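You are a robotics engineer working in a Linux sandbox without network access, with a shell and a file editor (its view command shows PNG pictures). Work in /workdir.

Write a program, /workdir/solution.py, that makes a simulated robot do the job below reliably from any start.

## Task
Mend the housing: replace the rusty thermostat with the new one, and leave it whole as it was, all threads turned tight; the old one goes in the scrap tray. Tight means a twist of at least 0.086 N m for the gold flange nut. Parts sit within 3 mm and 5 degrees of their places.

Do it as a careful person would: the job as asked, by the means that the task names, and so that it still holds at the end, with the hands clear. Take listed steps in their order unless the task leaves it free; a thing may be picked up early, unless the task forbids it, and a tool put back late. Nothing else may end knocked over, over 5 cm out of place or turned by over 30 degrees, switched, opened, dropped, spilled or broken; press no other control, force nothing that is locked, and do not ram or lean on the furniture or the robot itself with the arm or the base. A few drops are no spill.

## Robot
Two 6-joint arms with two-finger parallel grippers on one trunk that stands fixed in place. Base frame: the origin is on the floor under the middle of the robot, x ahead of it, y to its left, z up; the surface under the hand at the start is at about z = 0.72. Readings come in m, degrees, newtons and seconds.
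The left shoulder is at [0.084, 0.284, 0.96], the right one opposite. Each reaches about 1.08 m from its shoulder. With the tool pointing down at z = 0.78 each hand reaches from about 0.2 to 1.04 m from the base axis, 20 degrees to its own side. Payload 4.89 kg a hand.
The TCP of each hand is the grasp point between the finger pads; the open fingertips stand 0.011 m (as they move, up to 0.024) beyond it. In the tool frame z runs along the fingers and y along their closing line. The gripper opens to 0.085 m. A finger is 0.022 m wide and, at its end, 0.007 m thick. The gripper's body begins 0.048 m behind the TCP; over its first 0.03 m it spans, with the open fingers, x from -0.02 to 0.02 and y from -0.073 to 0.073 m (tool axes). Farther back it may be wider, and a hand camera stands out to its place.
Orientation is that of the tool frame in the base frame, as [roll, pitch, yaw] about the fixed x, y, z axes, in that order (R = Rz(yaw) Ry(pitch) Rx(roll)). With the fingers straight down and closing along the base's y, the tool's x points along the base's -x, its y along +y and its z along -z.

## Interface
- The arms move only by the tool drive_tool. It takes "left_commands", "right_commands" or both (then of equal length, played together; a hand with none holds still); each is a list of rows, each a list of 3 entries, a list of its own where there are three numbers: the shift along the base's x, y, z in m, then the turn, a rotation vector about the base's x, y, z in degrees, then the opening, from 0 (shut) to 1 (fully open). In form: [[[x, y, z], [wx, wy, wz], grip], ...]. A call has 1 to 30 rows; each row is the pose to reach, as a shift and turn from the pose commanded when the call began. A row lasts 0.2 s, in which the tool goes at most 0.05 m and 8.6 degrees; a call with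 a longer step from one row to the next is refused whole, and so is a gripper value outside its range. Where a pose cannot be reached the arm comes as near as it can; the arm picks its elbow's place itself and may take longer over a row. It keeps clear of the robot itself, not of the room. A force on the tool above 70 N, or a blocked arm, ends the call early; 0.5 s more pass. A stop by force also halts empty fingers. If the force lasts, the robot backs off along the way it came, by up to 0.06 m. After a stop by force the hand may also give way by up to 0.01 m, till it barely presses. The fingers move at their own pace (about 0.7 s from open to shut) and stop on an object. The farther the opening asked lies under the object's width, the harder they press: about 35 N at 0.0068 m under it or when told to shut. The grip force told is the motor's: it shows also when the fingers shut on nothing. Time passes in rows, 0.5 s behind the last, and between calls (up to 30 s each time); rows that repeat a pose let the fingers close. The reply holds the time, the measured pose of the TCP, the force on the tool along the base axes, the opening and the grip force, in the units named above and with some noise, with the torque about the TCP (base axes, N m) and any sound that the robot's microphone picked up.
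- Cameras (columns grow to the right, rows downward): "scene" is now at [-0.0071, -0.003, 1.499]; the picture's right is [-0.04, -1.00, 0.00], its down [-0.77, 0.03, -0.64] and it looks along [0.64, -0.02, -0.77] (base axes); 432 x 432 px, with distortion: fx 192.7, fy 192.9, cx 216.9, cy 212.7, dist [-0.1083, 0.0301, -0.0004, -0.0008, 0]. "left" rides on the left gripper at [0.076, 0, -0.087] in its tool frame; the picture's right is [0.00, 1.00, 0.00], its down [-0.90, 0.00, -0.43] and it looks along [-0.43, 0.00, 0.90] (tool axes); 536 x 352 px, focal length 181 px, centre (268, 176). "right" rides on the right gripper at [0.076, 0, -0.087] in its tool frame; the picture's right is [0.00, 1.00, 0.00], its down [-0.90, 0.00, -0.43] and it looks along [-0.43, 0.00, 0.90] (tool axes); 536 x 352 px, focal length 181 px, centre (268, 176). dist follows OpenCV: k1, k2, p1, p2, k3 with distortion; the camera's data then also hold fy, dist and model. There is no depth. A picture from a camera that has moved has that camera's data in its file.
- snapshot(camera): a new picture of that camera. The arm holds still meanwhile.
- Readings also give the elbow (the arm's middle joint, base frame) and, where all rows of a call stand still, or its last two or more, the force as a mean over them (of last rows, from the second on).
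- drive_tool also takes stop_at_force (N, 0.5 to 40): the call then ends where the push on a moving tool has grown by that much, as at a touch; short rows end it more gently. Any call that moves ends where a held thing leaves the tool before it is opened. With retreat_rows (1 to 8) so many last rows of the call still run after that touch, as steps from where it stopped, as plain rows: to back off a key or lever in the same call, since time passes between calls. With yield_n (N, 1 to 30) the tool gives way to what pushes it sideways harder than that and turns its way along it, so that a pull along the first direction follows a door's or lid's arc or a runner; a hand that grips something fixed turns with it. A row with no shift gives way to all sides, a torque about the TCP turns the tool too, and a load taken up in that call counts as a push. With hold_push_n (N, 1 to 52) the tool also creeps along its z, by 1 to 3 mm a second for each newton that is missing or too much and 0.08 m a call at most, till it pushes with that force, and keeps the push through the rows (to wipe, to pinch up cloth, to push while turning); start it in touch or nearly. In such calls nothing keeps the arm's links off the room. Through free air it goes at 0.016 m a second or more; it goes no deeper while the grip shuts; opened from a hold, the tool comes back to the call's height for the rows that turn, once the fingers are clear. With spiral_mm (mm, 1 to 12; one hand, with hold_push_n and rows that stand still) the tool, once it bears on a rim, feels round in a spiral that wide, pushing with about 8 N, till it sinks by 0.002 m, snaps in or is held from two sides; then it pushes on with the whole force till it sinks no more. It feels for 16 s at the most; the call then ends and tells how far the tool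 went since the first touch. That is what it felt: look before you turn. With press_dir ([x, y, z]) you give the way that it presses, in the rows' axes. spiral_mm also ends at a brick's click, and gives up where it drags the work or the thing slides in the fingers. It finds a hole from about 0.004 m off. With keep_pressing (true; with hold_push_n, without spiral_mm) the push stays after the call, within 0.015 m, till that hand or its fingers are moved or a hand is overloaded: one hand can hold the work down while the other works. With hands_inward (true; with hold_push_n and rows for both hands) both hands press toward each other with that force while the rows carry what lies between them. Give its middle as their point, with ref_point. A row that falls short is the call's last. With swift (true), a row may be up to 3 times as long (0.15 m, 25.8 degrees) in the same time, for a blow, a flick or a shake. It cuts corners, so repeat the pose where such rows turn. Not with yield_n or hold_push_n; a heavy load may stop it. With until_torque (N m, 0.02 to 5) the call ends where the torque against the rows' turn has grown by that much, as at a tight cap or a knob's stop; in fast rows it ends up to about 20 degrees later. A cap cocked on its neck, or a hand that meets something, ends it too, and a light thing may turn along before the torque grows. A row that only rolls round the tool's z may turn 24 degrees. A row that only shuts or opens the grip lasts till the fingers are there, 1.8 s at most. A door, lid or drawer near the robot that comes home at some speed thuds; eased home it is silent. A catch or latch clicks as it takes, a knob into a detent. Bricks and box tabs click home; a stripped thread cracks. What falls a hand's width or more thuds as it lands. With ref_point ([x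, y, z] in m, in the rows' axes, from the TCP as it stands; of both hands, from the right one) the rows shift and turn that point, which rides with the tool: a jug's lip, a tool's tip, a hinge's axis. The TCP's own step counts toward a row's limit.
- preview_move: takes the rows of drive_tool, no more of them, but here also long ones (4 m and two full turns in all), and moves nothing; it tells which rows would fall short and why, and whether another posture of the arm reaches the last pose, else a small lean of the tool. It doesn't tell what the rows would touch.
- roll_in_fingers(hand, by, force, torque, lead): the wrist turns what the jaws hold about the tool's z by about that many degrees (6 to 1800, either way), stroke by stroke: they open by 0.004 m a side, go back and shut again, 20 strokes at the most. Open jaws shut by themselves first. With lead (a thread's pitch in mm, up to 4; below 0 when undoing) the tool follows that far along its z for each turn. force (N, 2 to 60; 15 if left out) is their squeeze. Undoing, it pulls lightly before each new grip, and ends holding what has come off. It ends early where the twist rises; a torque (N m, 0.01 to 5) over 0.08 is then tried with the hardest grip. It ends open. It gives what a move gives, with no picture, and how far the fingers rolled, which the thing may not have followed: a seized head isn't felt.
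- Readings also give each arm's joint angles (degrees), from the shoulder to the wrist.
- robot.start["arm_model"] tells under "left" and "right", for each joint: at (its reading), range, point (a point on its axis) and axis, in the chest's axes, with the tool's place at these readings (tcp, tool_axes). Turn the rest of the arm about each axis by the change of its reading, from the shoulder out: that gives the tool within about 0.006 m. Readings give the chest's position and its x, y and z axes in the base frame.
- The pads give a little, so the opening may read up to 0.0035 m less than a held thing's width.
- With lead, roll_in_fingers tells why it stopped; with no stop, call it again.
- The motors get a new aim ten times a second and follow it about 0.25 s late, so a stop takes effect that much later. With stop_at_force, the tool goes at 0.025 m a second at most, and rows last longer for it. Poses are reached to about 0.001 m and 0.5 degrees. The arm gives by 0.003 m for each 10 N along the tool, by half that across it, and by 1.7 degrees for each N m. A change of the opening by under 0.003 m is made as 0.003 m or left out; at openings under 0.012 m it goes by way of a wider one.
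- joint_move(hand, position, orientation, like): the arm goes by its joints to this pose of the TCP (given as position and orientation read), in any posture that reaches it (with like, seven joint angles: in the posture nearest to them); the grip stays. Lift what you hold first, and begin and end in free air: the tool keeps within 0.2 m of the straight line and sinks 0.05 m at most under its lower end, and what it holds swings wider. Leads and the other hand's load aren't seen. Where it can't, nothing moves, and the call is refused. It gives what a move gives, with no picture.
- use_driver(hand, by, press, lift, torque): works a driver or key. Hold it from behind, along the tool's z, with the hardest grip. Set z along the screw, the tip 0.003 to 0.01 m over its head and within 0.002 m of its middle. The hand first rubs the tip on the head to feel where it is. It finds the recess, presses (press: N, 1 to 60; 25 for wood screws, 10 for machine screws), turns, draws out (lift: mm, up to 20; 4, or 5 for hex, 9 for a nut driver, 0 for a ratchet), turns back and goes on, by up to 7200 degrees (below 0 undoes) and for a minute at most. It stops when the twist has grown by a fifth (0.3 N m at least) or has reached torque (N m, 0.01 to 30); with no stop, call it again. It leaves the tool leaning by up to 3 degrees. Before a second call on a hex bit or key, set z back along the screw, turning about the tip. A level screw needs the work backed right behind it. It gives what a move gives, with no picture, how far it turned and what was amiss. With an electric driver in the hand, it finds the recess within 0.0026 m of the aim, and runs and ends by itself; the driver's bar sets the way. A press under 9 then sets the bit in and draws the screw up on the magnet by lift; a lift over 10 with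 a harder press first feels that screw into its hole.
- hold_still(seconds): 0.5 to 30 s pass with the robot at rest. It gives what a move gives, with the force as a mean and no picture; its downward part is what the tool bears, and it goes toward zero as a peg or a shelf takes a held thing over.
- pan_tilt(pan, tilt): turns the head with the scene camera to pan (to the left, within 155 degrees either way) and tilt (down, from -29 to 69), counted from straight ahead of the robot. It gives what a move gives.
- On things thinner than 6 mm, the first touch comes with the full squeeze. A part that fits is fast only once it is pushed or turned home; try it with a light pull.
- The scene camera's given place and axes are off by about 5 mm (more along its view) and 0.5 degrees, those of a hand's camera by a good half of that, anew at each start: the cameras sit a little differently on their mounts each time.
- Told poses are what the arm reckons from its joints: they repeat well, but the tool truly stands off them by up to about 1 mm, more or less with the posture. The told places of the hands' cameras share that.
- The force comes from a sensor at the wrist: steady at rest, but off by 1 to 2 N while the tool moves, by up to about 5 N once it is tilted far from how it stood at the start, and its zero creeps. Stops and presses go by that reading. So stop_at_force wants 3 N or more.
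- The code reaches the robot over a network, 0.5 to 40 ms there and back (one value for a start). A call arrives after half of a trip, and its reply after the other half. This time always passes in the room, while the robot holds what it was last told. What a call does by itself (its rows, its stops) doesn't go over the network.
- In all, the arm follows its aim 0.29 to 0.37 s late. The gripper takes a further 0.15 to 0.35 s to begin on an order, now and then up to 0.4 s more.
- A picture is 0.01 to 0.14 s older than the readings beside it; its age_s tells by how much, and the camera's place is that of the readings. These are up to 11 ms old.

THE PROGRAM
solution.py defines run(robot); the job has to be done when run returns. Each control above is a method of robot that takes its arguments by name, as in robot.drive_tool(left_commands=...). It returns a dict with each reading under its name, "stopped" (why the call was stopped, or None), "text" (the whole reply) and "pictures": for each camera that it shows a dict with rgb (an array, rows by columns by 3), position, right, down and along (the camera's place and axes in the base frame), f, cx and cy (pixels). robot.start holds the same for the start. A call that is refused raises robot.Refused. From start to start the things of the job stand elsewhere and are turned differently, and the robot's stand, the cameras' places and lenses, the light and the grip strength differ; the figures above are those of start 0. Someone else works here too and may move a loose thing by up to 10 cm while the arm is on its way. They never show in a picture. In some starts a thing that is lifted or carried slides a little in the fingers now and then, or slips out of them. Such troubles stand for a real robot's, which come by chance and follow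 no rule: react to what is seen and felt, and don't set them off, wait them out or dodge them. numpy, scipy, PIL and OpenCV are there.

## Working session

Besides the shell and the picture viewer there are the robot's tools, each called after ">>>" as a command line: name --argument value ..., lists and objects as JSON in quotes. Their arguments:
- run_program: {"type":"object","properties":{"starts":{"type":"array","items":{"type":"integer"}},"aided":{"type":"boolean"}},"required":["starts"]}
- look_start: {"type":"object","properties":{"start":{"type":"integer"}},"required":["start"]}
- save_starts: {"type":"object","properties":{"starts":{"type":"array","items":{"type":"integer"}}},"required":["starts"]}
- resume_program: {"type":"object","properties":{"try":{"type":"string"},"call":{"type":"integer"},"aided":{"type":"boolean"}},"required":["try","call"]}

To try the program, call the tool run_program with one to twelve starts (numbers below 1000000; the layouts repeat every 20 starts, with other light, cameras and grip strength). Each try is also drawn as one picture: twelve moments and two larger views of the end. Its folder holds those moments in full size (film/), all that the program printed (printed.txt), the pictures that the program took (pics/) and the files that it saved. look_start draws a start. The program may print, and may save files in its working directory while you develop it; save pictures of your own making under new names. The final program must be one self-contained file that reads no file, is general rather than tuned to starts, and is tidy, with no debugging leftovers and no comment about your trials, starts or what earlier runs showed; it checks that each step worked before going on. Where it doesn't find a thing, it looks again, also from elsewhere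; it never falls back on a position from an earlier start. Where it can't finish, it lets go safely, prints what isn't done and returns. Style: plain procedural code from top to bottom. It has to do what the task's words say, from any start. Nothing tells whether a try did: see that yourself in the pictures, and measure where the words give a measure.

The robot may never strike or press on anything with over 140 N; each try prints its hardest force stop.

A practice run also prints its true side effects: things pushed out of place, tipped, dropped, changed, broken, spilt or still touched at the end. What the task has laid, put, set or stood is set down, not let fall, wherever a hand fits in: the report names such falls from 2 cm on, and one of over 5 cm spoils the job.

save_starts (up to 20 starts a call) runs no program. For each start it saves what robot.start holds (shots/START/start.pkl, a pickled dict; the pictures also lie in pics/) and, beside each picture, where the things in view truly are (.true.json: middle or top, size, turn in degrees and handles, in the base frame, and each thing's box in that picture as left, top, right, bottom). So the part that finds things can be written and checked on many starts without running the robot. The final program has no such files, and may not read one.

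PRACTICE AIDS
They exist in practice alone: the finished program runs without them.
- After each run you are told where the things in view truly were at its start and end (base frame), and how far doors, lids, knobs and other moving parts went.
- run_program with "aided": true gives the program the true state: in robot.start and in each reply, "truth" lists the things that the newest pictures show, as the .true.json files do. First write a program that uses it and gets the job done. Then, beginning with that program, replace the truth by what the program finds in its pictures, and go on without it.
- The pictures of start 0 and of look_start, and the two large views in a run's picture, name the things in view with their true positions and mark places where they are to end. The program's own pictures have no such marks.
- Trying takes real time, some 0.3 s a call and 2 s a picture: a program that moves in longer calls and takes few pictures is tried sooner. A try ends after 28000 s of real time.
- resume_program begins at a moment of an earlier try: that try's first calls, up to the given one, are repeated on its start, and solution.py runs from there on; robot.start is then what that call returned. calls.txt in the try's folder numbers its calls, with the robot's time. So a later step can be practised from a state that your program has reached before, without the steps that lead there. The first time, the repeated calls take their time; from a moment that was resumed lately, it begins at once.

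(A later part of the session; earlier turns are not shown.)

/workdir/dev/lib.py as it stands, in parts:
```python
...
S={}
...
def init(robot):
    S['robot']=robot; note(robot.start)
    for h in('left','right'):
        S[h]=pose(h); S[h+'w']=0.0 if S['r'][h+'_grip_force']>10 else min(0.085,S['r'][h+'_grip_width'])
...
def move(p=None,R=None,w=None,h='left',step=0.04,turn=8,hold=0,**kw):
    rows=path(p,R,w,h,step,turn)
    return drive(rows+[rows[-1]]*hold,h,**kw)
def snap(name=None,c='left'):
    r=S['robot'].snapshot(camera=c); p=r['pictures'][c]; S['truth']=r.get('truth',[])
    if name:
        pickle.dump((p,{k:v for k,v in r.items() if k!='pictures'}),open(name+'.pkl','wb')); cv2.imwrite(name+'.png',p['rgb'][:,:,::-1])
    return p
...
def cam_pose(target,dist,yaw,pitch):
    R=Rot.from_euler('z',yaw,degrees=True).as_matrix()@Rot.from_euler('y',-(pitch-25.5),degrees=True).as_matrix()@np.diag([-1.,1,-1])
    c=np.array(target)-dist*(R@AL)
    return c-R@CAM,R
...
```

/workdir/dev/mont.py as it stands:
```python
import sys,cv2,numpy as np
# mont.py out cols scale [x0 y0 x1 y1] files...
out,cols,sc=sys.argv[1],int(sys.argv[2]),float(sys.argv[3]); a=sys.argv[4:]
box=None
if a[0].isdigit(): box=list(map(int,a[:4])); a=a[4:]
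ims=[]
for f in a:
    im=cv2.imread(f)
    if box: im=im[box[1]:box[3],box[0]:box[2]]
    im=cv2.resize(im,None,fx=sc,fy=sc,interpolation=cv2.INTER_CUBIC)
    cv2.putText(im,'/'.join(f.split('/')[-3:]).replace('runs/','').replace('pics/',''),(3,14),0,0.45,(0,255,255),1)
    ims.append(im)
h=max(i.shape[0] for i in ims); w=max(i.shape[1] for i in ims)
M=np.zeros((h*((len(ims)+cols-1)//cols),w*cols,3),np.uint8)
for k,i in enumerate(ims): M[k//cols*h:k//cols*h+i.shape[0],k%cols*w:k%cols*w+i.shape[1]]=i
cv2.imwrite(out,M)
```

View /workdir/pics/b.png

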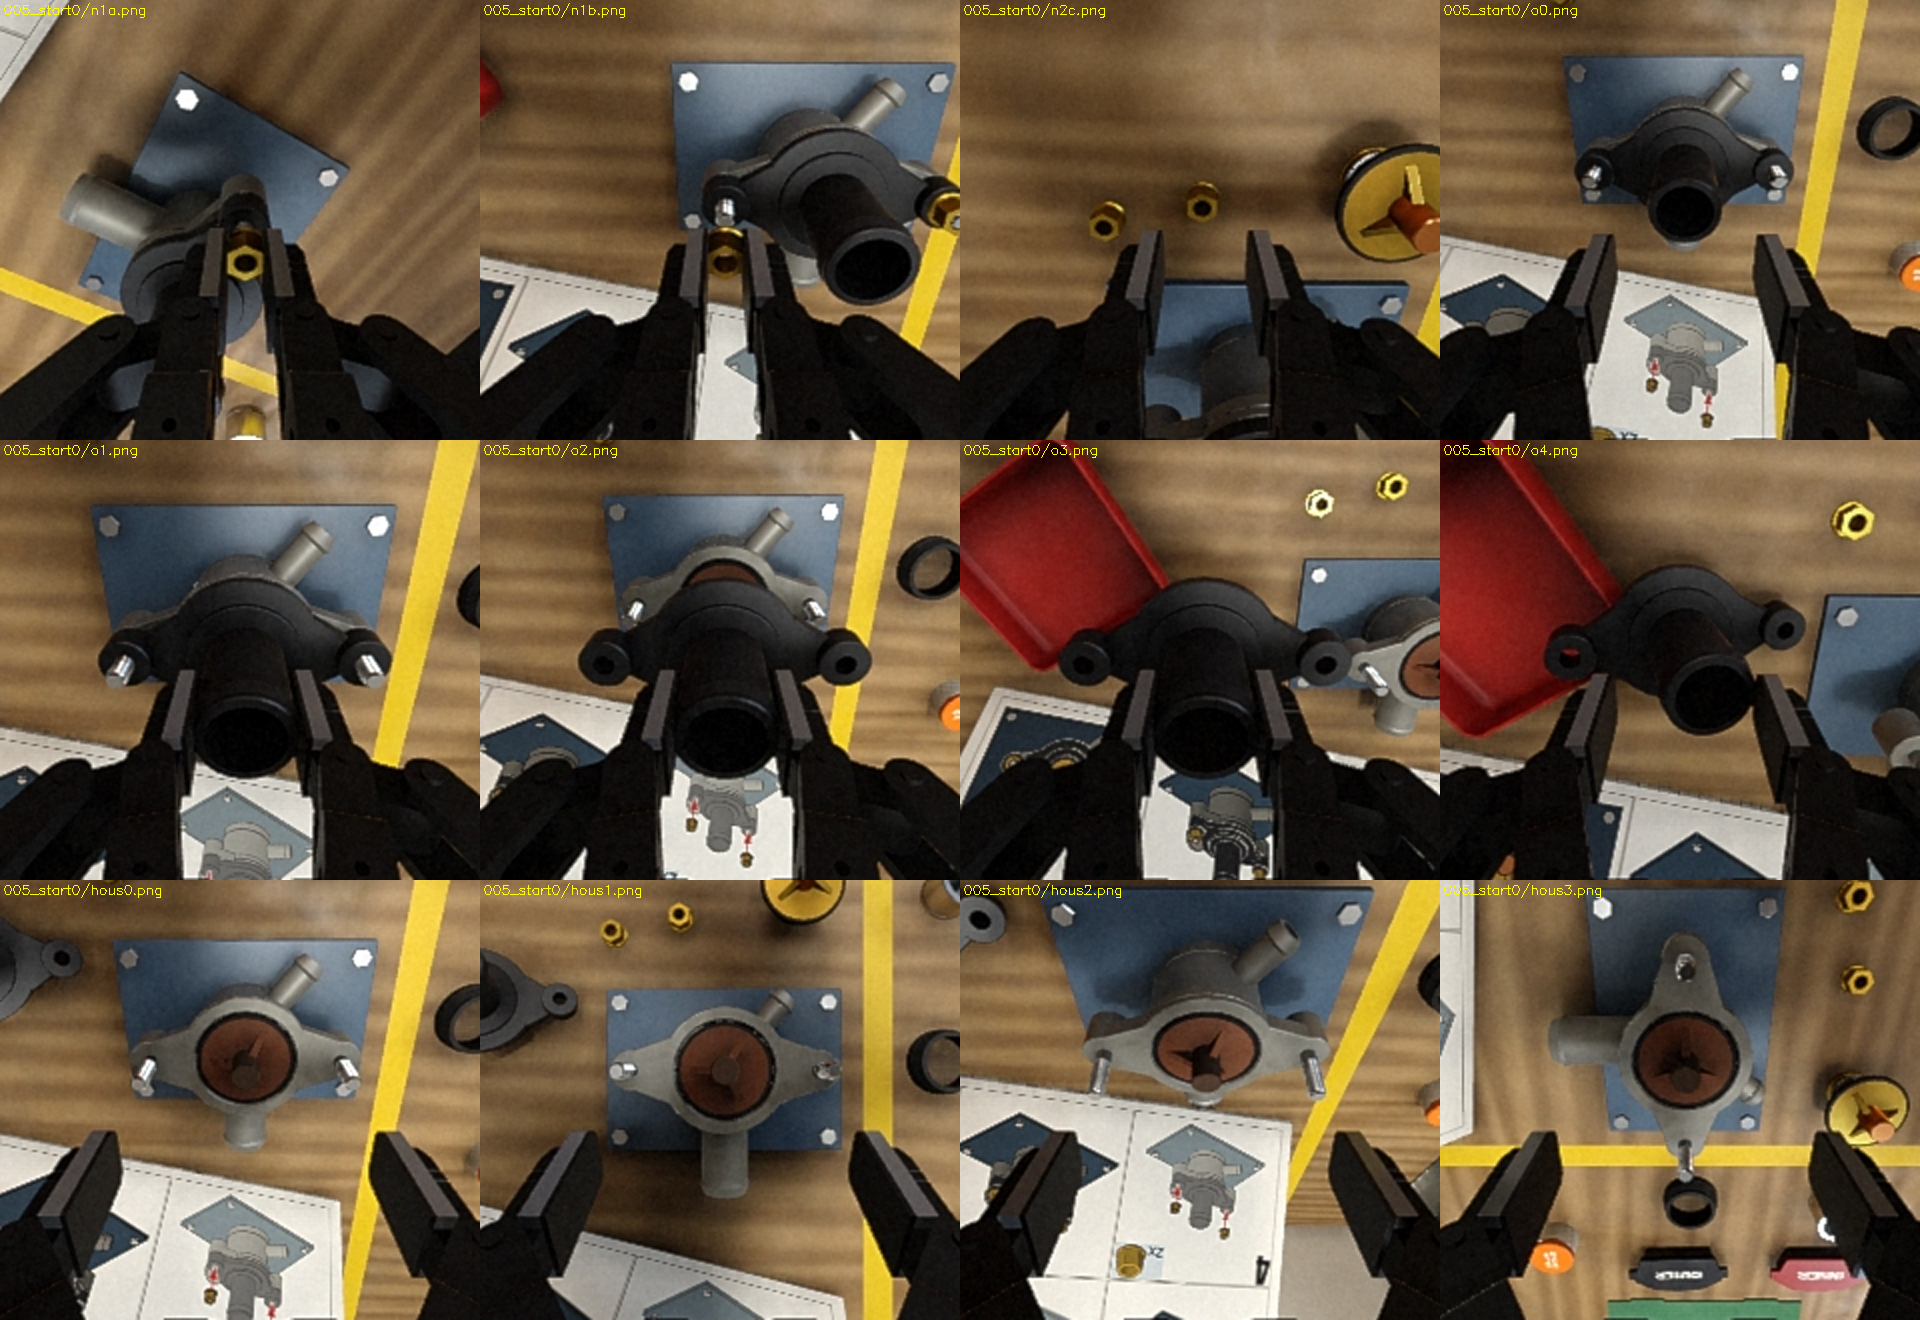

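```bash
cd /workdir; cat > dev/e5.py <<'E'
def find(name):
    return [np.array(t['centre']) for t in S['truth'] if t['name']==name and 'centre' in t]
def run(robot):
    init(robot)
    move([0.40,-0.42,1.12],h='right')
    p,R=cam_pose([0.62,0.0,0.72],0.40,-45,15); move(p,R); snap('ov0')
    H=find('coolant outlet')[0]; T=find('new thermostat')
    p,R=cam_pose([H[0]-0.08,H[1]-0.08,0.72],0.33,-45,10); move(p,R); snap('ov1'); T=T or find('new thermostat')
    for i,yaw in enumerate((-135,-45,45)):
        p,R=cam_pose([H[0],H[1],0.79],0.19,yaw,25.5); move(p,R); snap(f'h{i}')
    p,R=cam_pose(T[0]+[0,0,0.005],0.21,0,25.5); move(p,R); snap('t0')
    move(p-[0,0,0.03]); p,R=cam_pose(T[0]+[0,0,0.005],0.19,-90,25.5); move(p,R); snap('t1')
E
cat dev/lib.py dev/e5.py > solution.py; python3 -c "
import pickle
for s in range(20):
    d=pickle.load(open(f'shots/{s}/start.pkl','rb')); p=d['pictures']['left']; print(s,p['f'],p['cx'],p['cy'],p.get('dist'),p['rgb'].shape,p['rgb'].mean((0,1)).round(),d['pictures']['scene']['rgb'].mean((0,1)).round())"
```

```text
0 180.8 268.0 176.0 None (352, 536, 3) [86. 78. 68.] [109.  98.  89.]
1 180.8 268.0 176.0 None (352, 536, 3) [96. 81. 69.] [84. 79. 74.]
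2 180.8 268.0 176.0 None (352, 536, 3) [62. 55. 47.] [97. 97. 91.]
3 180.8 268.0 176.0 None (352, 536, 3) [97. 87. 75.] [103. 100.  97.]
4 180.8 268.0 176.0 None (352, 536, 3) [89. 74. 59.] [90. 87. 82.]
5 180.8 268.0 176.0 None (352, 536, 3) [90. 78. 58.] [102.  99.  88.]
6 180.8 268.0 176.0 None (352, 536, 3) [88. 74. 61.] [91. 80. 72.]
7 180.8 268.0 176.0 None (352, 536, 3) [86. 82. 73.] [96. 95. 94.]
8 180.8 268.0 176.0 None (352, 536, 3) [97. 84. 67.] [103.  94.  85.]
9 180.8 268.0 176.0 None (352, 536, 3) [73. 67. 59.] [119.  81.  63.]
10 180.8 268.0 176.0 None (352, 536, 3) [85. 70. 56.] [129. 128. 125.]
11 180.8 268.0 176.0 None (352, 536, 3) [86. 71. 59.] [82. 79. 78.]
12 180.8 268.0 176.0 None (352, 536, 3) [86. 73. 59.] [92. 86. 80.]
13 180.8 268.0 176.0 None (352, 536, 3) [98. 88. 75.] [114. 107. 104.]
14 180.8 268.0 176.0 None (352, 536, 3) [80. 73. 65.] [90. 91. 89.]
15 180.8 268.0 176.0 None (352, 536, 3) [81. 72. 63.] [83. 78. 75.]
16 180.8 268.0 176.0 None (352, 536, 3) [92. 80. 65.] [95. 91. 86.]
17 180.8 268.0 176.0 None (352, 536, 3) [70. 62. 55.] [95. 94. 93.]
18 180.8 268.0 176.0 None (352, 536, 3) [76. 66. 57.] [90. 89. 85.]
19 180.8 268.0 176.0 None (352, 536, 3) [91. 77. 64.] [113. 101.  92.]
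```

>>> run_program --starts '[1,2,3,4,5,6,7,8,9,10,11,12]' --aided true

```text
start 1: the program ran to its end; ended at 22 s after 16 calls; force stops 0; side effects: none; picture: runs/006_start1/film.png
truly, at the start (base frame, m): new thermostat middle [0.663, -0.011, 0.745], turned 124.0 degrees; coolant outlet middle [0.774, 0.112, 0.809], turned -135.0 degrees; gold flange nut middle [0.81, 0.148, 0.799], turned -135.0 degrees; scrap tray top [0.544, -0.075, 0.724], turned 150.0 degrees; scrap tray middle [0.544, -0.075, 0.735], turned 150.0 degrees; piston middle [0.798, 0.305, 0.733], turned 135.0 degrees; leaflet middle [0.862, -0.156, 0.853], turned -134.0 degrees; inner pad middle [0.85, 0.358, 0.728], turned -45.0 degrees; dust boot middle [0.876, 0.221, 0.728], turned 135.0 degrees
truly, at the end (base frame, m): new thermostat middle [0.663, -0.011, 0.745], turned 124.0 degrees; coolant outlet middle [0.774, 0.112, 0.809], turned -135.0 degrees; gold flange nut middle [0.739, 0.077, 0.799], turned -135.0 degrees; scrap tray top [0.544, -0.075, 0.724], turned 150.0 degrees; scrap tray middle [0.544, -0.075, 0.735], turned 150.0 degrees; leaflet middle [0.862, -0.156, 0.853], turned -134.0 degrees; dust boot middle [0.876, 0.221, 0.728], turned 135.0 degrees; piston middle [0.798, 0.305, 0.733], turned 135.0 degrees; outer pad middle [0.938, 0.269, 0.728], turned -43.0 degrees; inner pad middle [0.85, 0.358, 0.728], turned -45.0 degrees
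truly, parts that move: green box inner wall turns from 90 (shut) to 0 (open) degrees: -0 at the start, -0 to -0 on the way, -0 at the end; green box wall top turns from 90 (shut) to 0 (open) degrees: -0 at the start, -0 to -0 on the way, -0 at the end; green box front wall turns from 90 (shut) to 0 (open) degrees: -0 at the start, -0 to -0 on the way, -0 at the end; green box right front ear turns from 90 (shut) to 0 (open) degrees: -0 at the start, -0 to -0 on the way, -0 at the end

start 2: the program ran to its end; ended at 22 s after 16 calls; force stops 0; side effects: none; picture: runs/006_start2/film.png
truly, at the start (base frame, m): new thermostat middle [0.786, 0.145, 0.745], turned 85.0 degrees; coolant outlet middle [0.668, 0.148, 0.809], turned -135.0 degrees; gold flange nut middle [0.633, 0.112, 0.799], turned -135.0 degrees; scrap tray top [0.512, 0.044, 0.724], turned -139.0 degrees; leaflet middle [0.748, -0.113, 0.853], turned -134.0 degrees; scrap tray middle [0.512, 0.044, 0.735], turned -139.0 degrees; piston middle [0.692, 0.341, 0.733], turned 135.0 degrees; inner pad middle [0.744, 0.393, 0.728], turned -45.0 degrees
truly, at the end (base frame, m): new thermostat middle [0.786, 0.145, 0.745], turned 85.0 degrees; coolant outlet middle [0.668, 0.148, 0.809], turned -135.0 degrees; gold flange nut middle [0.704, 0.183, 0.799], turned -135.0 degrees; gold flange nut middle [0.633, 0.112, 0.799], turned -135.0 degrees; scrap tray top [0.512, 0.044, 0.724], turned -139.0 degrees; dust boot middle [0.77, 0.257, 0.728], turned 135.0 degrees; grease tub middle [0.884, 0.208, 0.732], turned -135.0 degrees; outer pad middle [0.832, 0.305, 0.728], turned -43.0 degrees; piston middle [0.692, 0.341, 0.733], turned 135.0 degrees; leaflet middle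 [0.748, -0.113, 0.853], turned -134.0 degrees; inner pad middle [0.744, 0.393, 0.728], turned -45.0 degrees; green box inner wall middle [0.872, 0.38, 0.721], turned to -0.0 degrees (shut 90.0, open 0.0); green box wall top middle [0.891, 0.399, 0.721], turned to -0.0 degrees (shut 90.0, open 0.0); green box right front ear middle [0.998, 0.328, 0.721], turned to -0.0 degrees (shut 90.0, open 0.0); scrap tray middle [0.512, 0.044, 0.735], turned -139.0 degrees; green box front wall middle [0.91, 0.418, 0.721], turned to -0.0 degrees (shut 90.0, open 0.0)
truly, parts that move: green box inner wall turns from 90 (shut) to 0 (open) degrees: -0 at the start, -0 to -0 on the way, -0 at the end; green box wall top turns from 90 (shut) to 0 (open) degrees: -0 at the start, -0 to -0 on the way, -0 at the end; green box front wall turns from 90 (shut) to 0 (open) degrees: -0 at the start, -0 to -0 on the way, -0 at the end; green box right front ear turns from 90 (shut) to 0 (open) degrees: -0 at the start, -0 to -0 on the way, -0 at the end

start 3: the program ran to its end; ended at 21 s after 16 calls; force stops 0; side effects: none; picture: runs/006_start3/film.png
truly, at the start (base frame, m): new thermostat middle [0.557, 0.064, 0.745], turned 32.0 degrees; coolant outlet middle [0.668, 0.006, 0.809], turned -135.0 degrees; gold flange nut middle [0.704, 0.042, 0.799], turned -135.0 degrees; gold flange nut middle [0.633, -0.029, 0.799], turned -135.0 degrees; scrap tray top [0.453, -0.087, 0.724], turned -136.0 degrees; leaflet middle [0.735, -0.246, 0.853], turned -154.0 degrees; piston middle [0.692, 0.199, 0.733], turned 135.0 degrees; inner pad middle [0.744, 0.252, 0.728], turned -45.0 degrees; dust boot middle [0.77, 0.115, 0.728], turned 135.0 degrees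; scrap tray middle [0.453, -0.087, 0.735], turned -136.0 degrees; outer pad middle [0.832, 0.163, 0.728], turned -42.0 degrees; green box left front ear middle [0.82, 0.364, 0.721], turned to -0.0 degrees (shut 90.0, open 0.0); green box inner wall middle [0.872, 0.238, 0.721], turned to -0.0 degrees (shut 90.0, open 0.0); green box wall top middle [0.891, 0.257, 0.721], turned to -0.0 degrees (shut 90.0, open 0.0); green box front wall middle [0.91, 0.277, 0.721], turned to -0.0 degrees (shut 90.0, open 0.0); grease tub middle [0.884, 0.066, 0.732], turned -135.0 degrees
truly, at the end (base frame, m): new thermostat middle [0.557, 0.064, 0.745], turned 32.0 degrees; coolant outlet middle [0.668, 0.006, 0.809], turned -135.0 degrees; gold flange nut middle [0.704, 0.042, 0.799], turned -135.0 degrees; gold flange nut middle [0.633, -0.029, 0.799], turned -135.0 degrees; scrap tray top [0.453, -0.087, 0.724], turned -136.0 degrees; piston middle [0.692, 0.199, 0.733], turned 135.0 degrees; scrap tray middle [0.453, -0.087, 0.735], turned -136.0 degrees; dust boot middle [0.77, 0.115, 0.728], turned 135.0 degrees; inner pad middle [0.744, 0.252, 0.728], turned -45.0 degrees; outer pad middle [0.832, 0.163, 0.728], turned -42.0 degrees; grease tub middle [0.884, 0.066, 0.732], turned -135.0 degrees; leaflet middle [0.735, -0.246, 0.853], turned -154.0 degrees; green box inner wall middle [0.872, 0.238, 0.721], turned to -0.0 degrees (shut 90.0, open 0.0); green box wall top middle [0.891, 0.257, 0.721], turned to -0.0 degrees (shut 90.0, open 0.0); green box left front ear middle [0.82, 0.364, 0.721], turned to -0.0 degrees (shut 90.0, open 0.0); green box front wall middle [0.91, 0.277, 0.721], turned to -0.0 degrees (shut 90.0, open 0.0)
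truly, parts that move: green box left front ear turns from 90 (shut) to 0 (open) degrees: -0 at the start, -0 to -0 on the way, -0 at the end; green box inner wall turns from 90 (shut) to 0 (open) degrees: -0 at the start, -0 to -0 on the way, -0 at the end; green box wall top turns from 90 (shut) to 0 (open) degrees: -0 at the start, -0 to -0 on the way, -0 at the end; green box front wall turns from 90 (shut) to 0 (open) degrees: -0 at the start, -0 to -0 on the way, -0 at the end; green box left side turns from 90 (shut) to 0 (open) degrees: 0 at the start, 0 to 0 on the way, 0 at the end; green box right front ear turns from 90 (shut) to 0 (open) degrees: -0 at the start, -0 to -0 on the way, -0 at the end

start 4: the program ran to its end; ended at 22 s after 16 calls; force stops 0; side effects: none; picture: runs/006_start4/film.png
truly, at the start (base frame, m): new thermostat middle [0.504, 0.01, 0.745], turned 145.0 degrees; coolant outlet middle [0.739, 0.077, 0.809], turned -135.0 degrees; gold flange nut middle [0.774, 0.112, 0.799], turned -135.0 degrees; gold flange nut middle [0.704, 0.042, 0.799], turned -135.0 degrees; scrap tray top [0.576, -0.107, 0.724], turned -132.0 degrees; scrap tray middle [0.576, -0.107, 0.735], turned -132.0 degrees; leaflet middle [0.907, -0.167, 0.853], turned -124.0 degrees; piston middle [0.762, 0.27, 0.733], turned 135.0 degrees; inner pad middle [0.815, 0.322, 0.728], turned -45.0 degrees; dust boot middle [0.841, 0.186, 0.728], turned 135.0 degrees; outer pad middle [0.903, 0.234, 0.728], turned -43.0 degrees
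truly, at the end (base frame, m): new thermostat middle [0.504, 0.01, 0.745], turned 145.0 degrees; coolant outlet middle [0.739, 0.077, 0.809], turned -135.0 degrees; gold flange nut middle [0.704, 0.042, 0.799], turned -135.0 degrees; scrap tray top [0.576, -0.107, 0.724], turned -132.0 degrees; scrap tray middle [0.576, -0.107, 0.735], turned -132.0 degrees; piston middle [0.762, 0.27, 0.733], turned 135.0 degrees; leaflet middle [0.907, -0.167, 0.853], turned -124.0 degrees; inner pad middle [0.815, 0.322, 0.728], turned -45.0 degrees
truly, parts that move: green box inner wall turns from 90 (shut) to 0 (open) degrees: -0 at the start, -0 to -0 on the way, -0 at the end; green box wall top turns from 90 (shut) to 0 (open) degrees: -0 at the start, -0 to -0 on the way, -0 at the end; green box front wall turns from 90 (shut) to 0 (open) degrees: -0 at the start, -0 to -0 on the way, -0 at the end; green box right front ear turns from 90 (shut) to 0 (open) degrees: -0 at the start, -0 to -0 on the way, -0 at the end

start 5: the program ran to its end; ended at 21 s after 16 calls; force stops 0; side effects: none; picture: runs/006_start5/film.png
truly, at the start (base frame, m): new thermostat middle [0.546, 0.08, 0.745], turned 113.0 degrees; coolant outlet middle [0.739, 0.077, 0.809], turned -135.0 degrees; gold flange nut middle [0.774, 0.112, 0.799], turned -135.0 degrees; gold flange nut middle [0.704, 0.042, 0.799], turned -135.0 degrees; scrap tray top [0.516, -0.149, 0.724], turned -139.0 degrees; piston middle [0.762, 0.27, 0.733], turned 135.0 degrees; inner pad middle [0.815, 0.322, 0.728], turned -45.0 degrees; dust boot middle [0.841, 0.186, 0.728], turned 135.0 degrees; outer pad middle [0.903, 0.234, 0.728], turned -43.0 degrees; green box inner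 wall middle [0.943, 0.309, 0.721], turned to -0.0 degrees (shut 90.0, open 0.0); green box left front ear middle [0.891, 0.435, 0.721], turned to -0.0 degrees (shut 90.0, open 0.0); leaflet middle [0.865, -0.229, 0.853], turned -135.0 degrees; green box wall top middle [0.962, 0.328, 0.721], turned to -0.0 degrees (shut 90.0, open 0.0); scrap tray middle [0.516, -0.149, 0.735], turned -139.0 degrees; grease tub middle [0.955, 0.137, 0.732], turned -135.0 degrees; green box front wall middle [0.981, 0.348, 0.721], turned to -0.0 degrees (shut 90.0, open 0.0)
truly, at the end (base frame, m): new thermostat middle [0.546, 0.08, 0.745], turned 113.0 degrees; coolant outlet middle [0.739, 0.077, 0.809], turned -135.0 degrees; gold flange nut middle [0.704, 0.042, 0.799], turned -135.0 degrees; scrap tray top [0.516, -0.149, 0.724], turned -139.0 degrees; scrap tray middle [0.516, -0.149, 0.735], turned -139.0 degrees; piston middle [0.762, 0.27, 0.733], turned 135.0 degrees; inner pad middle [0.815, 0.322, 0.728], turned -45.0 degrees; outer pad middle [0.903, 0.234, 0.728], turned -43.0 degrees; leaflet middle [0.865, -0.229, 0.853], turned -135.0 degrees
truly, parts that move: green box inner wall turns from 90 (shut) to 0 (open) degrees: -0 at the start, -0 to -0 on the way, -0 at the end; green box left front ear turns from 90 (shut) to 0 (open) degrees: -0 at the start, -0 to -0 on the way, -0 at the end; green box wall top turns from 90 (shut) to 0 (open) degrees: -0 at the start, -0 to -0 on the way, -0 at the end; green box front wall turns from 90 (shut) to 0 (open) degrees: -0 at the start, -0 to -0 on the way, -0 at the end; green box right front ear turns from 90 (shut) to 0 (open) degrees: -0 at the start, -0 to -0 on the way, -0 at the end

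start 6: the program ran to its end; ended at 21 s after 16 calls; force stops 0; side effects: none; picture: runs/006_start6/film.png
truly, at the start (base frame, m): new thermostat middle [0.51, 0.042, 0.745], turned -105.0 degrees; coolant outlet middle [0.668, 0.077, 0.809], turned -135.0 degrees; gold flange nut middle [0.704, 0.112, 0.799], turned -135.0 degrees; gold flange nut middle [0.633, 0.042, 0.799], turned -135.0 degrees; scrap tray top [0.459, -0.18, 0.724], turned -129.0 degrees; leaflet middle [0.738, -0.238, 0.853], turned -151.0 degrees; scrap tray middle [0.459, -0.18, 0.735], turned -129.0 degrees; piston middle [0.692, 0.27, 0.733], turned 135.0 degrees; inner pad middle [0.744, 0.322, 0.728], turned -45.0 degrees
truly, at the end (base frame, m): new thermostat middle [0.51, 0.042, 0.745], turned -105.0 degrees; coolant outlet middle [0.668, 0.077, 0.809], turned -135.0 degrees; gold flange nut middle [0.633, 0.042, 0.799], turned -135.0 degrees; scrap tray top [0.459, -0.18, 0.724], turned -129.0 degrees; scrap tray middle [0.459, -0.18, 0.735], turned -129.0 degrees; piston middle [0.692, 0.27, 0.733], turned 135.0 degrees; dust boot middle [0.77, 0.186, 0.728], turned 135.0 degrees; leaflet middle [0.738, -0.238, 0.853], turned -151.0 degrees; inner pad middle [0.744, 0.322, 0.728], turned -45.0 degrees; outer pad middle [0.832, 0.234, 0.728], turned -43.0 degrees; grease tub middle [0.884, 0.137, 0.732], turned -135.0 degrees
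truly, parts that move: green box inner wall turns from 90 (shut) to 0 (open) degrees: -0 at the start, -0 to -0 on the way, -0 at the end; green box wall top turns from 90 (shut) to 0 (open) degrees: -0 at the start, -0 to -0 on the way, -0 at the end; green box front wall turns from 90 (shut) to 0 (open) degrees: -0 at the start, -0 to -0 on the way, -0 at the end; green box right front ear turns from 90 (shut) to 0 (open) degrees: -0 at the start, -0 to -0 on the way, -0 at the end

start 7: the program ran to its end; ended at 24 s after 16 calls; force stops 0; side effects: none; picture: runs/006_start7/film.png
truly, at the start (base frame, m): new thermostat middle [0.612, 0.231, 0.745], turned 59.0 degrees; coolant outlet middle [0.668, 0.148, 0.809], turned -135.0 degrees; gold flange nut middle [0.704, 0.183, 0.799], turned -135.0 degrees; gold flange nut middle [0.633, 0.112, 0.799], turned -135.0 degrees; scrap tray top [0.492, -0.038, 0.724], turned -177.0 degrees; scrap tray middle [0.492, -0.038, 0.735], turned -177.0 degrees; leaflet middle [0.824, -0.064, 0.853], turned -134.0 degrees; piston middle [0.692, 0.341, 0.733], turned 135.0 degrees; inner pad middle [0.744, 0.393, 0.728], turned -45.0 degrees; dust boot middle [0.77, 0.257, 0.728], turned 135.0 degrees; outer pad middle [0.832, 0.305, 0.728], turned -43.0 degrees; green box left front ear middle [0.82, 0.506, 0.721], turned to -0.0 degrees (shut 90.0, open 0.0); green box inner wall middle [0.872, 0.38, 0.721], turned to -0.0 degrees (shut 90.0, open 0.0)
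truly, at the end (base frame, m): new thermostat middle [0.612, 0.231, 0.745], turned 59.0 degrees; coolant outlet middle [0.668, 0.148, 0.809], turned -135.0 degrees; gold flange nut middle [0.633, 0.112, 0.799], turned -135.0 degrees; scrap tray top [0.492, -0.038, 0.724], turned -177.0 degrees; piston middle [0.692, 0.341, 0.733], turned 135.0 degrees; dust boot middle [0.77, 0.257, 0.728], turned 135.0 degrees; inner pad middle [0.744, 0.393, 0.728], turned -45.0 degrees; outer pad middle [0.832, 0.305, 0.728], turned -43.0 degrees; grease tub middle [0.884, 0.208, 0.732], turned -135.0 degrees; green box inner wall middle [0.872, 0.38, 0.721], turned to -0.0 degrees (shut 90.0, open 0.0); scrap tray middle [0.492, -0.038, 0.735], turned -177.0 degrees; green box wall top middle [0.891, 0.399, 0.721], turned to -0.0 degrees (shut 90.0, open 0.0); green box left front ear middle [0.82, 0.506, 0.721], turned to -0.0 degrees (shut 90.0, open 0.0); leaflet middle [0.824, -0.064, 0.853], turned -134.0 degrees; green box front wall middle [0.91, 0.418, 0.721], turned to -0.0 degrees (shut 90.0, open 0.0); green box right front ear middle [0.998, 0.328, 0.721], turned to -0.0 degrees (shut 90.0, open 0.0)
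truly, parts that move: green box left front ear turns from 90 (shut) to 0 (open) degrees: -0 at the start, -0 to -0 on the way, -0 at the end; green box inner wall turns from 90 (shut) to 0 (open) degrees: -0 at the start, -0 to -0 on the way, -0 at the end; green box wall top turns from 90 (shut) to 0 (open) degrees: -0 at the start, -0 to -0 on the way, -0 at the end; green box front wall turns from 90 (shut) to 0 (open) degrees: -0 at the start, -0 to -0 on the way, -0 at the end; green box right front ear turns from 90 (shut) to 0 (open) degrees: -0 at the start, -0 to -0 on the way, -0 at the end

start 8: the program ran to its end; ended at 21 s after 16 calls; force stops 0; side effects: none; picture: runs/006_start8/film.png
truly, at the start (base frame, m): new thermostat middle [0.606, -0.033, 0.745], turned -147.0 degrees; coolant outlet middle [0.668, 0.077, 0.809], turned -135.0 degrees; gold flange nut middle [0.704, 0.112, 0.799], turned -135.0 degrees; gold flange nut middle [0.633, 0.042, 0.799], turned -135.0 degrees; scrap tray top [0.429, -0.064, 0.724], turned -176.0 degrees; piston middle [0.692, 0.27, 0.733], turned 135.0 degrees; leaflet middle [0.829, -0.251, 0.853], turned -133.0 degrees; inner pad middle [0.744, 0.322, 0.728], turned -45.0 degrees; dust boot middle [0.77, 0.186, 0.728], turned 135.0 degrees; scrap tray middle [0.429, -0.064, 0.735], turned -176.0 degrees; outer pad middle [0.832, 0.234, 0.728], turned -43.0 degrees; green box left front ear middle [0.82, 0.435, 0.721], turned to -0.0 degrees (shut 90.0, open 0.0); green box inner wall middle [0.872, 0.309, 0.721], turned to -0.0 degrees (shut 90.0, open 0.0); green box wall top middle [0.891, 0.328, 0.721], turned to -0.0 degrees (shut 90.0, open 0.0); green box front wall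 middle [0.91, 0.348, 0.721], turned to -0.0 degrees (shut 90.0, open 0.0); grease tub middle [0.884, 0.137, 0.732], turned -135.0 degrees
truly, at the end (base frame, m): new thermostat middle [0.606, -0.033, 0.745], turned -147.0 degrees; coolant outlet middle [0.668, 0.077, 0.809], turned -135.0 degrees; gold flange nut middle [0.633, 0.042, 0.799], turned -135.0 degrees; scrap tray top [0.429, -0.064, 0.724], turned -176.0 degrees; scrap tray middle [0.429, -0.064, 0.735], turned -176.0 degrees; dust boot middle [0.77, 0.186, 0.728], turned 135.0 degrees; leaflet middle [0.829, -0.251, 0.853], turned -133.0 degrees; piston middle [0.692, 0.27, 0.733], turned 135.0 degrees; grease tub middle [0.884, 0.137, 0.732], turned -135.0 degrees; outer pad middle [0.832, 0.234, 0.728], turned -43.0 degrees; inner pad middle [0.744, 0.322, 0.728], turned -45.0 degrees; green box inner wall middle [0.872, 0.309, 0.721], turned to -0.0 degrees (shut 90.0, open 0.0)
truly, parts that move: green box left front ear turns from 90 (shut) to 0 (open) degrees: -0 at the start, -0 to -0 on the way, -0 at the end; green box inner wall turns from 90 (shut) to 0 (open) degrees: -0 at the start, -0 to -0 on the way, -0 at the end; green box wall top turns from 90 (shut) to 0 (open) degrees: -0 at the start, -0 to -0 on the way, -0 at the end; green box front wall turns from 90 (shut) to 0 (open) degrees: -0 at the start, -0 to -0 on the way, -0 at the end; green box right front ear turns from 90 (shut) to 0 (open) degrees: -0 at the start, -0 to -0 on the way, -0 at the end

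start 9: the program ran to its end; ended at 22 s after 16 calls; force stops 0; side effects: none; picture: runs/006_start9/film.png
truly, at the start (base frame, m): new thermostat middle [0.581, -0.012, 0.745], turned -62.0 degrees; coolant outlet middle [0.704, 0.112, 0.809], turned -135.0 degrees; gold flange nut middle [0.668, 0.077, 0.799], turned -135.0 degrees; scrap tray top [0.467, -0.102, 0.724], turned -145.0 degrees; piston middle [0.727, 0.305, 0.733], turned 135.0 degrees; leaflet middle [0.8, -0.076, 0.853], turned -128.0 degrees; inner pad middle [0.779, 0.358, 0.728], turned -45.0 degrees; scrap tray middle [0.467, -0.102, 0.735], turned -145.0 degrees; dust boot middle [0.805, 0.221, 0.728], turned 135.0 degrees; outer pad middle [0.868, 0.269, 0.728], turned -43.0 degrees; green box left front ear middle [0.856, 0.47, 0.721], turned to -0.0 degrees (shut 90.0, open 0.0)
truly, at the end (base frame, m): new thermostat middle [0.581, -0.012, 0.745], turned -62.0 degrees; coolant outlet middle [0.704, 0.112, 0.809], turned -135.0 degrees; gold flange nut middle [0.668, 0.077, 0.799], turned -135.0 degrees; scrap tray top [0.467, -0.102, 0.724], turned -145.0 degrees; scrap tray middle [0.467, -0.102, 0.735], turned -145.0 degrees; leaflet middle [0.8, -0.076, 0.853], turned -128.0 degrees; dust boot middle [0.805, 0.221, 0.728], turned 135.0 degrees; piston middle [0.727, 0.305, 0.733], turned 135.0 degrees; outer pad middle [0.868, 0.269, 0.728], turned -43.0 degrees; inner pad middle [0.779, 0.358, 0.728], turned -45.0 degrees
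truly, parts that move: green box left front ear turns from 90 (shut) to 0 (open) degrees: -0 at the start, -0 to -0 on the way, -0 at the end; green box inner wall turns from 90 (shut) to 0 (open) degrees: -0 at the start, -0 to -0 on the way, -0 at the end; green box wall top turns from 90 (shut) to 0 (open) degrees: -0 at the start, -0 to -0 on the way, -0 at the end; green box front wall turns from 90 (shut) to 0 (open) degrees: -0 at the start, -0 to -0 on the way, -0 at the end; green box right front ear turns from 90 (shut) to 0 (open) degrees: -0 at the start, -0 to -0 on the way, -0 at the end

start 10: the program ran to its end; ended at 22 s after 16 calls; force stops 0; side effects: none; picture: runs/006_start10/film.png
truly, at the start (base frame, m): new thermostat middle [0.543, 0.139, 0.745], turned 21.0 degrees; coolant outlet middle [0.633, 0.042, 0.809], turned -135.0 degrees; gold flange nut middle [0.668, 0.077, 0.799], turned -135.0 degrees; gold flange nut middle [0.598, 0.006, 0.799], turned -135.0 degrees; scrap tray top [0.431, -0.133, 0.724], turned -24.0 degrees; piston middle [0.656, 0.235, 0.733], turned 135.0 degrees; leaflet middle [0.769, -0.165, 0.853], turned -135.0 degrees; inner pad middle [0.708, 0.287, 0.728], turned -45.0 degrees; dust boot middle [0.735, 0.151, 0.728], turned 135.0 degrees; green box left front ear middle [0.785, 0.4, 0.721], turned to -0.0 degrees (shut 90.0, open 0.0); outer pad middle [0.797, 0.199, 0.728], turned -43.0 degrees; scrap tray middle [0.431, -0.133, 0.735], turned -24.0 degrees; green box inner wall middle [0.837, 0.274, 0.721], turned to -0.0 degrees (shut 90.0, open 0.0); green box wall top middle [0.856, 0.293, 0.721], turned to -0.0 degrees (shut 90.0, open 0.0); green box front wall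 middle [0.875, 0.312, 0.721], turned to -0.0 degrees (shut 90.0, open 0.0)
truly, at the end (base frame, m): new thermostat middle [0.543, 0.139, 0.745], turned 21.0 degrees; coolant outlet middle [0.633, 0.042, 0.809], turned -135.0 degrees; gold flange nut middle [0.668, 0.077, 0.799], turned -135.0 degrees; gold flange nut middle [0.598, 0.006, 0.799], turned -135.0 degrees; scrap tray top [0.431, -0.133, 0.724], turned -24.0 degrees; piston middle [0.656, 0.235, 0.733], turned 135.0 degrees; dust boot middle [0.735, 0.151, 0.728], turned 135.0 degrees; inner pad middle [0.708, 0.287, 0.728], turned -45.0 degrees; outer pad middle [0.797, 0.199, 0.728], turned -43.0 degrees; scrap tray middle [0.431, -0.133, 0.735], turned -24.0 degrees; grease tub middle [0.849, 0.102, 0.732], turned -135.0 degrees; green box inner wall middle [0.837, 0.274, 0.721], turned to -0.0 degrees (shut 90.0, open 0.0); green box wall top middle [0.856, 0.293, 0.721], turned to -0.0 degrees (shut 90.0, open 0.0); green box left front ear middle [0.785, 0.4, 0.721], turned to -0.0 degrees (shut 90.0, open 0.0); leaflet middle [0.769, -0.165, 0.853], turned -135.0 degrees; green box front wall middle [0.875, 0.312, 0.721], turned to -0.0 degrees (shut 90.0, open 0.0)
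truly, parts that move: green box left front ear turns from 90 (shut) to 0 (open) degrees: -0 at the start, -0 to -0 on the way, -0 at the end; green box inner wall turns from 90 (shut) to 0 (open) degrees: -0 at the start, -0 to -0 on the way, -0 at the end; green box wall top turns from 90 (shut) to 0 (open) degrees: -0 at the start, -0 to -0 on the way, -0 at the end; green box front wall turns from 90 (shut) to 0 (open) degrees: -0 at the start, -0 to -0 on the way, -0 at the end; green box right front ear turns from 90 (shut) to 0 (open) degrees: -0 at the start, -0 to -0 on the way, -0 at the end

start 11: the program ran to its end; ended at 24 s after 16 calls; force stops 0; side effects: none; picture: runs/006_start11/film.png
truly, at the start (base frame, m): new thermostat middle [0.577, -0.127, 0.745], turned -158.0 degrees; coolant outlet middle [0.668, 0.006, 0.809], turned -135.0 degrees; gold flange nut middle [0.704, 0.042, 0.799], turned -135.0 degrees; gold flange nut middle [0.633, -0.029, 0.799], turned -135.0 degrees; scrap tray top [0.444, -0.025, 0.724], turned -132.0 degrees; leaflet middle [0.796, -0.224, 0.853], turned -120.0 degrees; inner pad middle [0.744, 0.252, 0.728], turned -45.0 degrees; piston middle [0.692, 0.199, 0.733], turned 135.0 degrees; green box left front ear middle [0.82, 0.364, 0.721], turned to -0.0 degrees (shut 90.0, open 0.0); dust boot middle [0.77, 0.115, 0.728], turned 135.0 degrees; outer pad middle [0.832, 0.163, 0.728], turned -43.0 degrees; green box inner wall middle [0.872, 0.238, 0.721], turned to -0.0 degrees (shut 90.0, open 0.0); green box wall top middle [0.891, 0.257, 0.721], turned to -0.0 degrees (shut 90.0, open 0.0)
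truly, at the end (base frame, m): new thermostat middle [0.577, -0.127, 0.745], turned -158.0 degrees; coolant outlet middle [0.668, 0.006, 0.809], turned -135.0 degrees; gold flange nut middle [0.633, -0.029, 0.799], turned -135.0 degrees; scrap tray top [0.444, -0.025, 0.724], turned -132.0 degrees; scrap tray middle [0.444, -0.025, 0.735], turned -132.0 degrees; leaflet middle [0.796, -0.224, 0.853], turned -120.0 degrees; dust boot middle [0.77, 0.115, 0.728], turned 135.0 degrees; piston middle [0.692, 0.199, 0.733], turned 135.0 degrees; grease tub middle [0.884, 0.066, 0.732], turned -135.0 degrees; outer pad middle [0.832, 0.163, 0.728], turned -43.0 degrees; inner pad middle [0.744, 0.252, 0.728], turned -45.0 degrees
truly, parts that move: green box left front ear turns from 90 (shut) to 0 (open) degrees: -0 at the start, -0 to -0 on the way, -0 at the end; green box inner wall turns from 90 (shut) to 0 (open) degrees: -0 at the start, -0 to -0 on the way, -0 at the end; green box wall top turns from 90 (shut) to 0 (open) degrees: -0 at the start, -0 to -0 on the way, -0 at the end; green box front wall turns from 90 (shut) to 0 (open) degrees: -0 at the start, -0 to -0 on the way, -0 at the end; green box right front ear turns from 90 (shut) to 0 (open) degrees: -0 at the start, -0 to -0 on the way, -0 at the end

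start 12: the program ran to its end; ended at 21 s after 16 calls; force stops 0; side effects: none; picture: runs/006_start12/film.png
truly, at the start (base frame, m): new thermostat middle [0.659, -0.006, 0.745], turned 84.0 degrees; coolant outlet middle [0.739, 0.148, 0.809], turned -135.0 degrees; gold flange nut middle [0.774, 0.183, 0.799], turned -135.0 degrees; gold flange nut middle [0.704, 0.112, 0.799], turned -135.0 degrees; scrap tray top [0.542, -0.117, 0.724], turned -142.0 degrees; scrap tray middle [0.542, -0.117, 0.735], turned -142.0 degrees; piston middle [0.762, 0.341, 0.733], turned 135.0 degrees; inner pad middle [0.815, 0.393, 0.728], turned -45.0 degrees; dust boot middle [0.841, 0.257, 0.728], turned 135.0 degrees; outer pad middle [0.903, 0.305, 0.728], turned -43.0 degrees; leaflet middle [0.864, -0.213, 0.853], turned -129.0 degrees; green box inner wall middle [0.943, 0.38, 0.721], turned to -0.0 degrees (shut 90.0, open 0.0); green box left front ear middle [0.891, 0.506, 0.721], turned to -0.0 degrees (shut 90.0, open 0.0); green box wall top middle [0.962, 0.399, 0.721], turned to -0.0 degrees (shut 90.0, open 0.0); grease tub middle [0.955, 0.208, 0.732], turned -135.0 degrees; green box front wall middle [0.981, 0.418, 0.721], turned to -0.0 degrees (shut 90.0, open 0.0)
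truly, at the end (base frame, m): new thermostat middle [0.659, -0.006, 0.745], turned 84.0 degrees; coolant outlet middle [0.739, 0.148, 0.809], turned -135.0 degrees; gold flange nut middle [0.704, 0.112, 0.799], turned -135.0 degrees; scrap tray top [0.542, -0.117, 0.724], turned -142.0 degrees; scrap tray middle [0.542, -0.117, 0.735], turned -142.0 degrees; leaflet middle [0.864, -0.213, 0.853], turned -129.0 degrees; dust boot middle [0.841, 0.257, 0.728], turned 135.0 degrees; piston middle [0.762, 0.341, 0.733], turned 135.0 degrees; grease tub middle [0.955, 0.208, 0.732], turned -135.0 degrees; outer pad middle [0.903, 0.305, 0.728], turned -43.0 degrees; inner pad middle [0.815, 0.393, 0.728], turned -45.0 degrees
truly, parts that move: green box inner wall turns from 90 (shut) to 0 (open) degrees: -0 at the start, -0 to -0 on the way, -0 at the end; green box left front ear turns from 90 (shut) to 0 (open) degrees: -0 at the start, -0 to -0 on the way, -0 at the end; green box wall top turns from 90 (shut) to 0 (open) degrees: -0 at the start, -0 to -0 on the way, -0 at the end; green box front wall turns from 90 (shut) to 0 (open) degrees: -0 at the start, -0 to -0 on the way, -0 at the end; green box right front ear turns from 90 (shut) to 0 (open) degrees: -0 at the start, -0 to -0 on the way, -0 at the end
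```

```bash
cd /workdir; ls runs
```

```text
002_start0
003_start0
004_start0
005_start0
006_start1
006_start10
006_start11
006_start12
006_start2
006_start3
006_start4
006_start5
006_start6
006_start7
006_start8
006_start9
```

```bash
cd /workdir; python3 dev/mont.py pics/b.png 4 0.9 $(for s in 1 2 3 4 5 6 7 8 9 10 11 12; do echo runs/006_start$s/ov0.png; done)
```

```text
(no output)
```

View /workdir/pics/b.png

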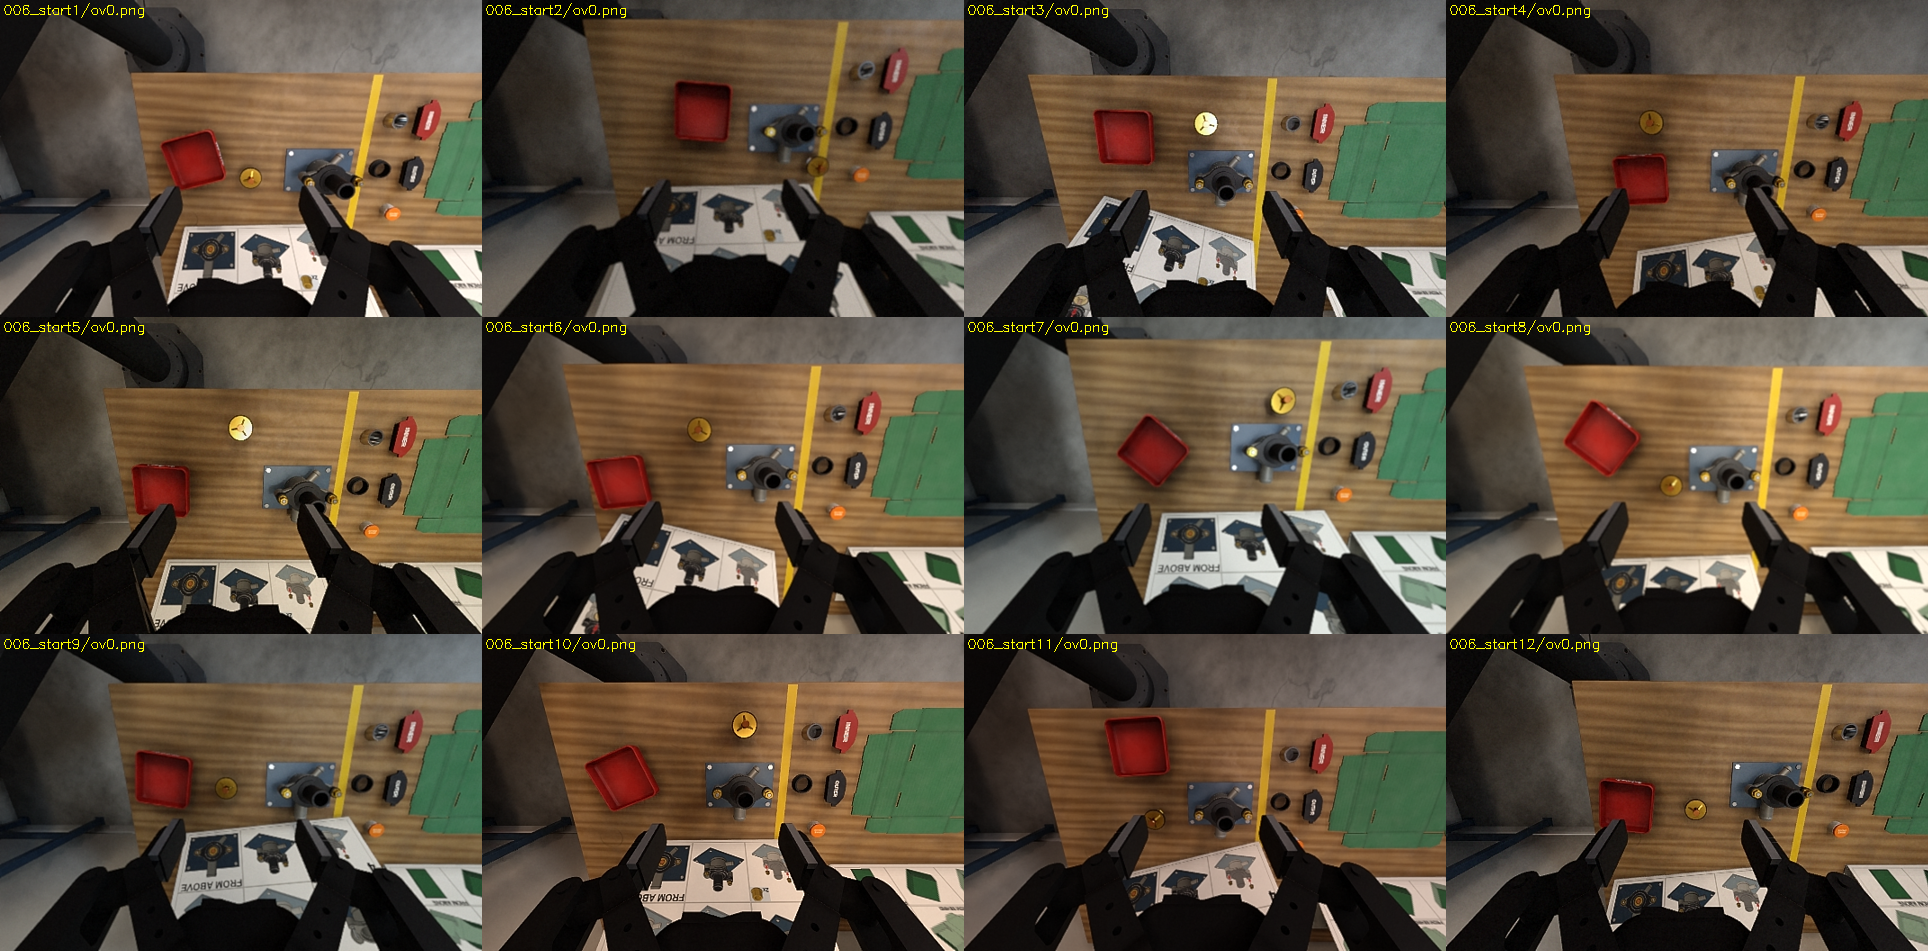

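```bash
cd /workdir; cat > dev/vis0.py <<'E'
import numpy as np, cv2, pickle
from scipy.spatial.transform import Rotation as Rot
def load(f):
    p,r=pickle.load(open(f if f.endswith('.pkl') else f+'.pkl','rb')); return p,r
def proj(p,P):
    d=np.asarray(P)-p['position']; z=d@p['along']
    return np.stack([p['cx']+p['f']*(d@p['right'])/z,p['cy']+p['f']*(d@p['down'])/z],-1)
def ortho(p,c,z,yaw,half,res,off=0.0):
    g=np.arange(-half,half+1e-9,res); a=np.radians(yaw)
    u=np.array([np.cos(a),np.sin(a),0]); v=np.array([-np.sin(a),np.cos(a),0])
    P=np.array([c[0],c[1],z])+g[None,:,None]*u+g[::-1,None,None]*v
    q=(proj(p,P)+off).astype(np.float32)
    return cv2.remap(p['rgb'],q[...,0],q[...,1],cv2.INTER_CUBIC)
def truth(r,name): return [t for t in r['truth'] if t['name']==name and 'centre' in t]
E
cat > dev/m1.py <<'E'
from vis0 import *
ims=[]
for f,z in [('runs/002_start0/hous1',0.724),('runs/005_start0/hous1',0.780),('runs/002_start0/hous1',0.788)]:
    p,r=load(f); im=ortho(p,(0.739,0.077),z,45,0.08,0.00025)
    im=(255*(im/255.)**0.55).astype(np.uint8).copy()
    for k in range(0,641,40):
        cv2.line(im,(k,0),(k,8),(0,255,0)); cv2.line(im,(0,k),(8,k),(0,255,0))
        for j in range(0,641,40): cv2.circle(im,(k,j),1,(0,255,0))
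    ims.append(im)
cv2.imwrite('pics/a.png',np.hstack(ims)[:,:,::-1])
E
PYTHONPATH=dev python3 dev/m1.py
```

```text
Traceback (most recent call last):
  File "/workdir/dev/m1.py", line 1, in <module>
    from vis0 import *
  File "/workdir/dev/vis0.py", line 1, in <module>
    import numpy as np, cv2, pickle
ModuleNotFoundError: No module named 'cv2'
```

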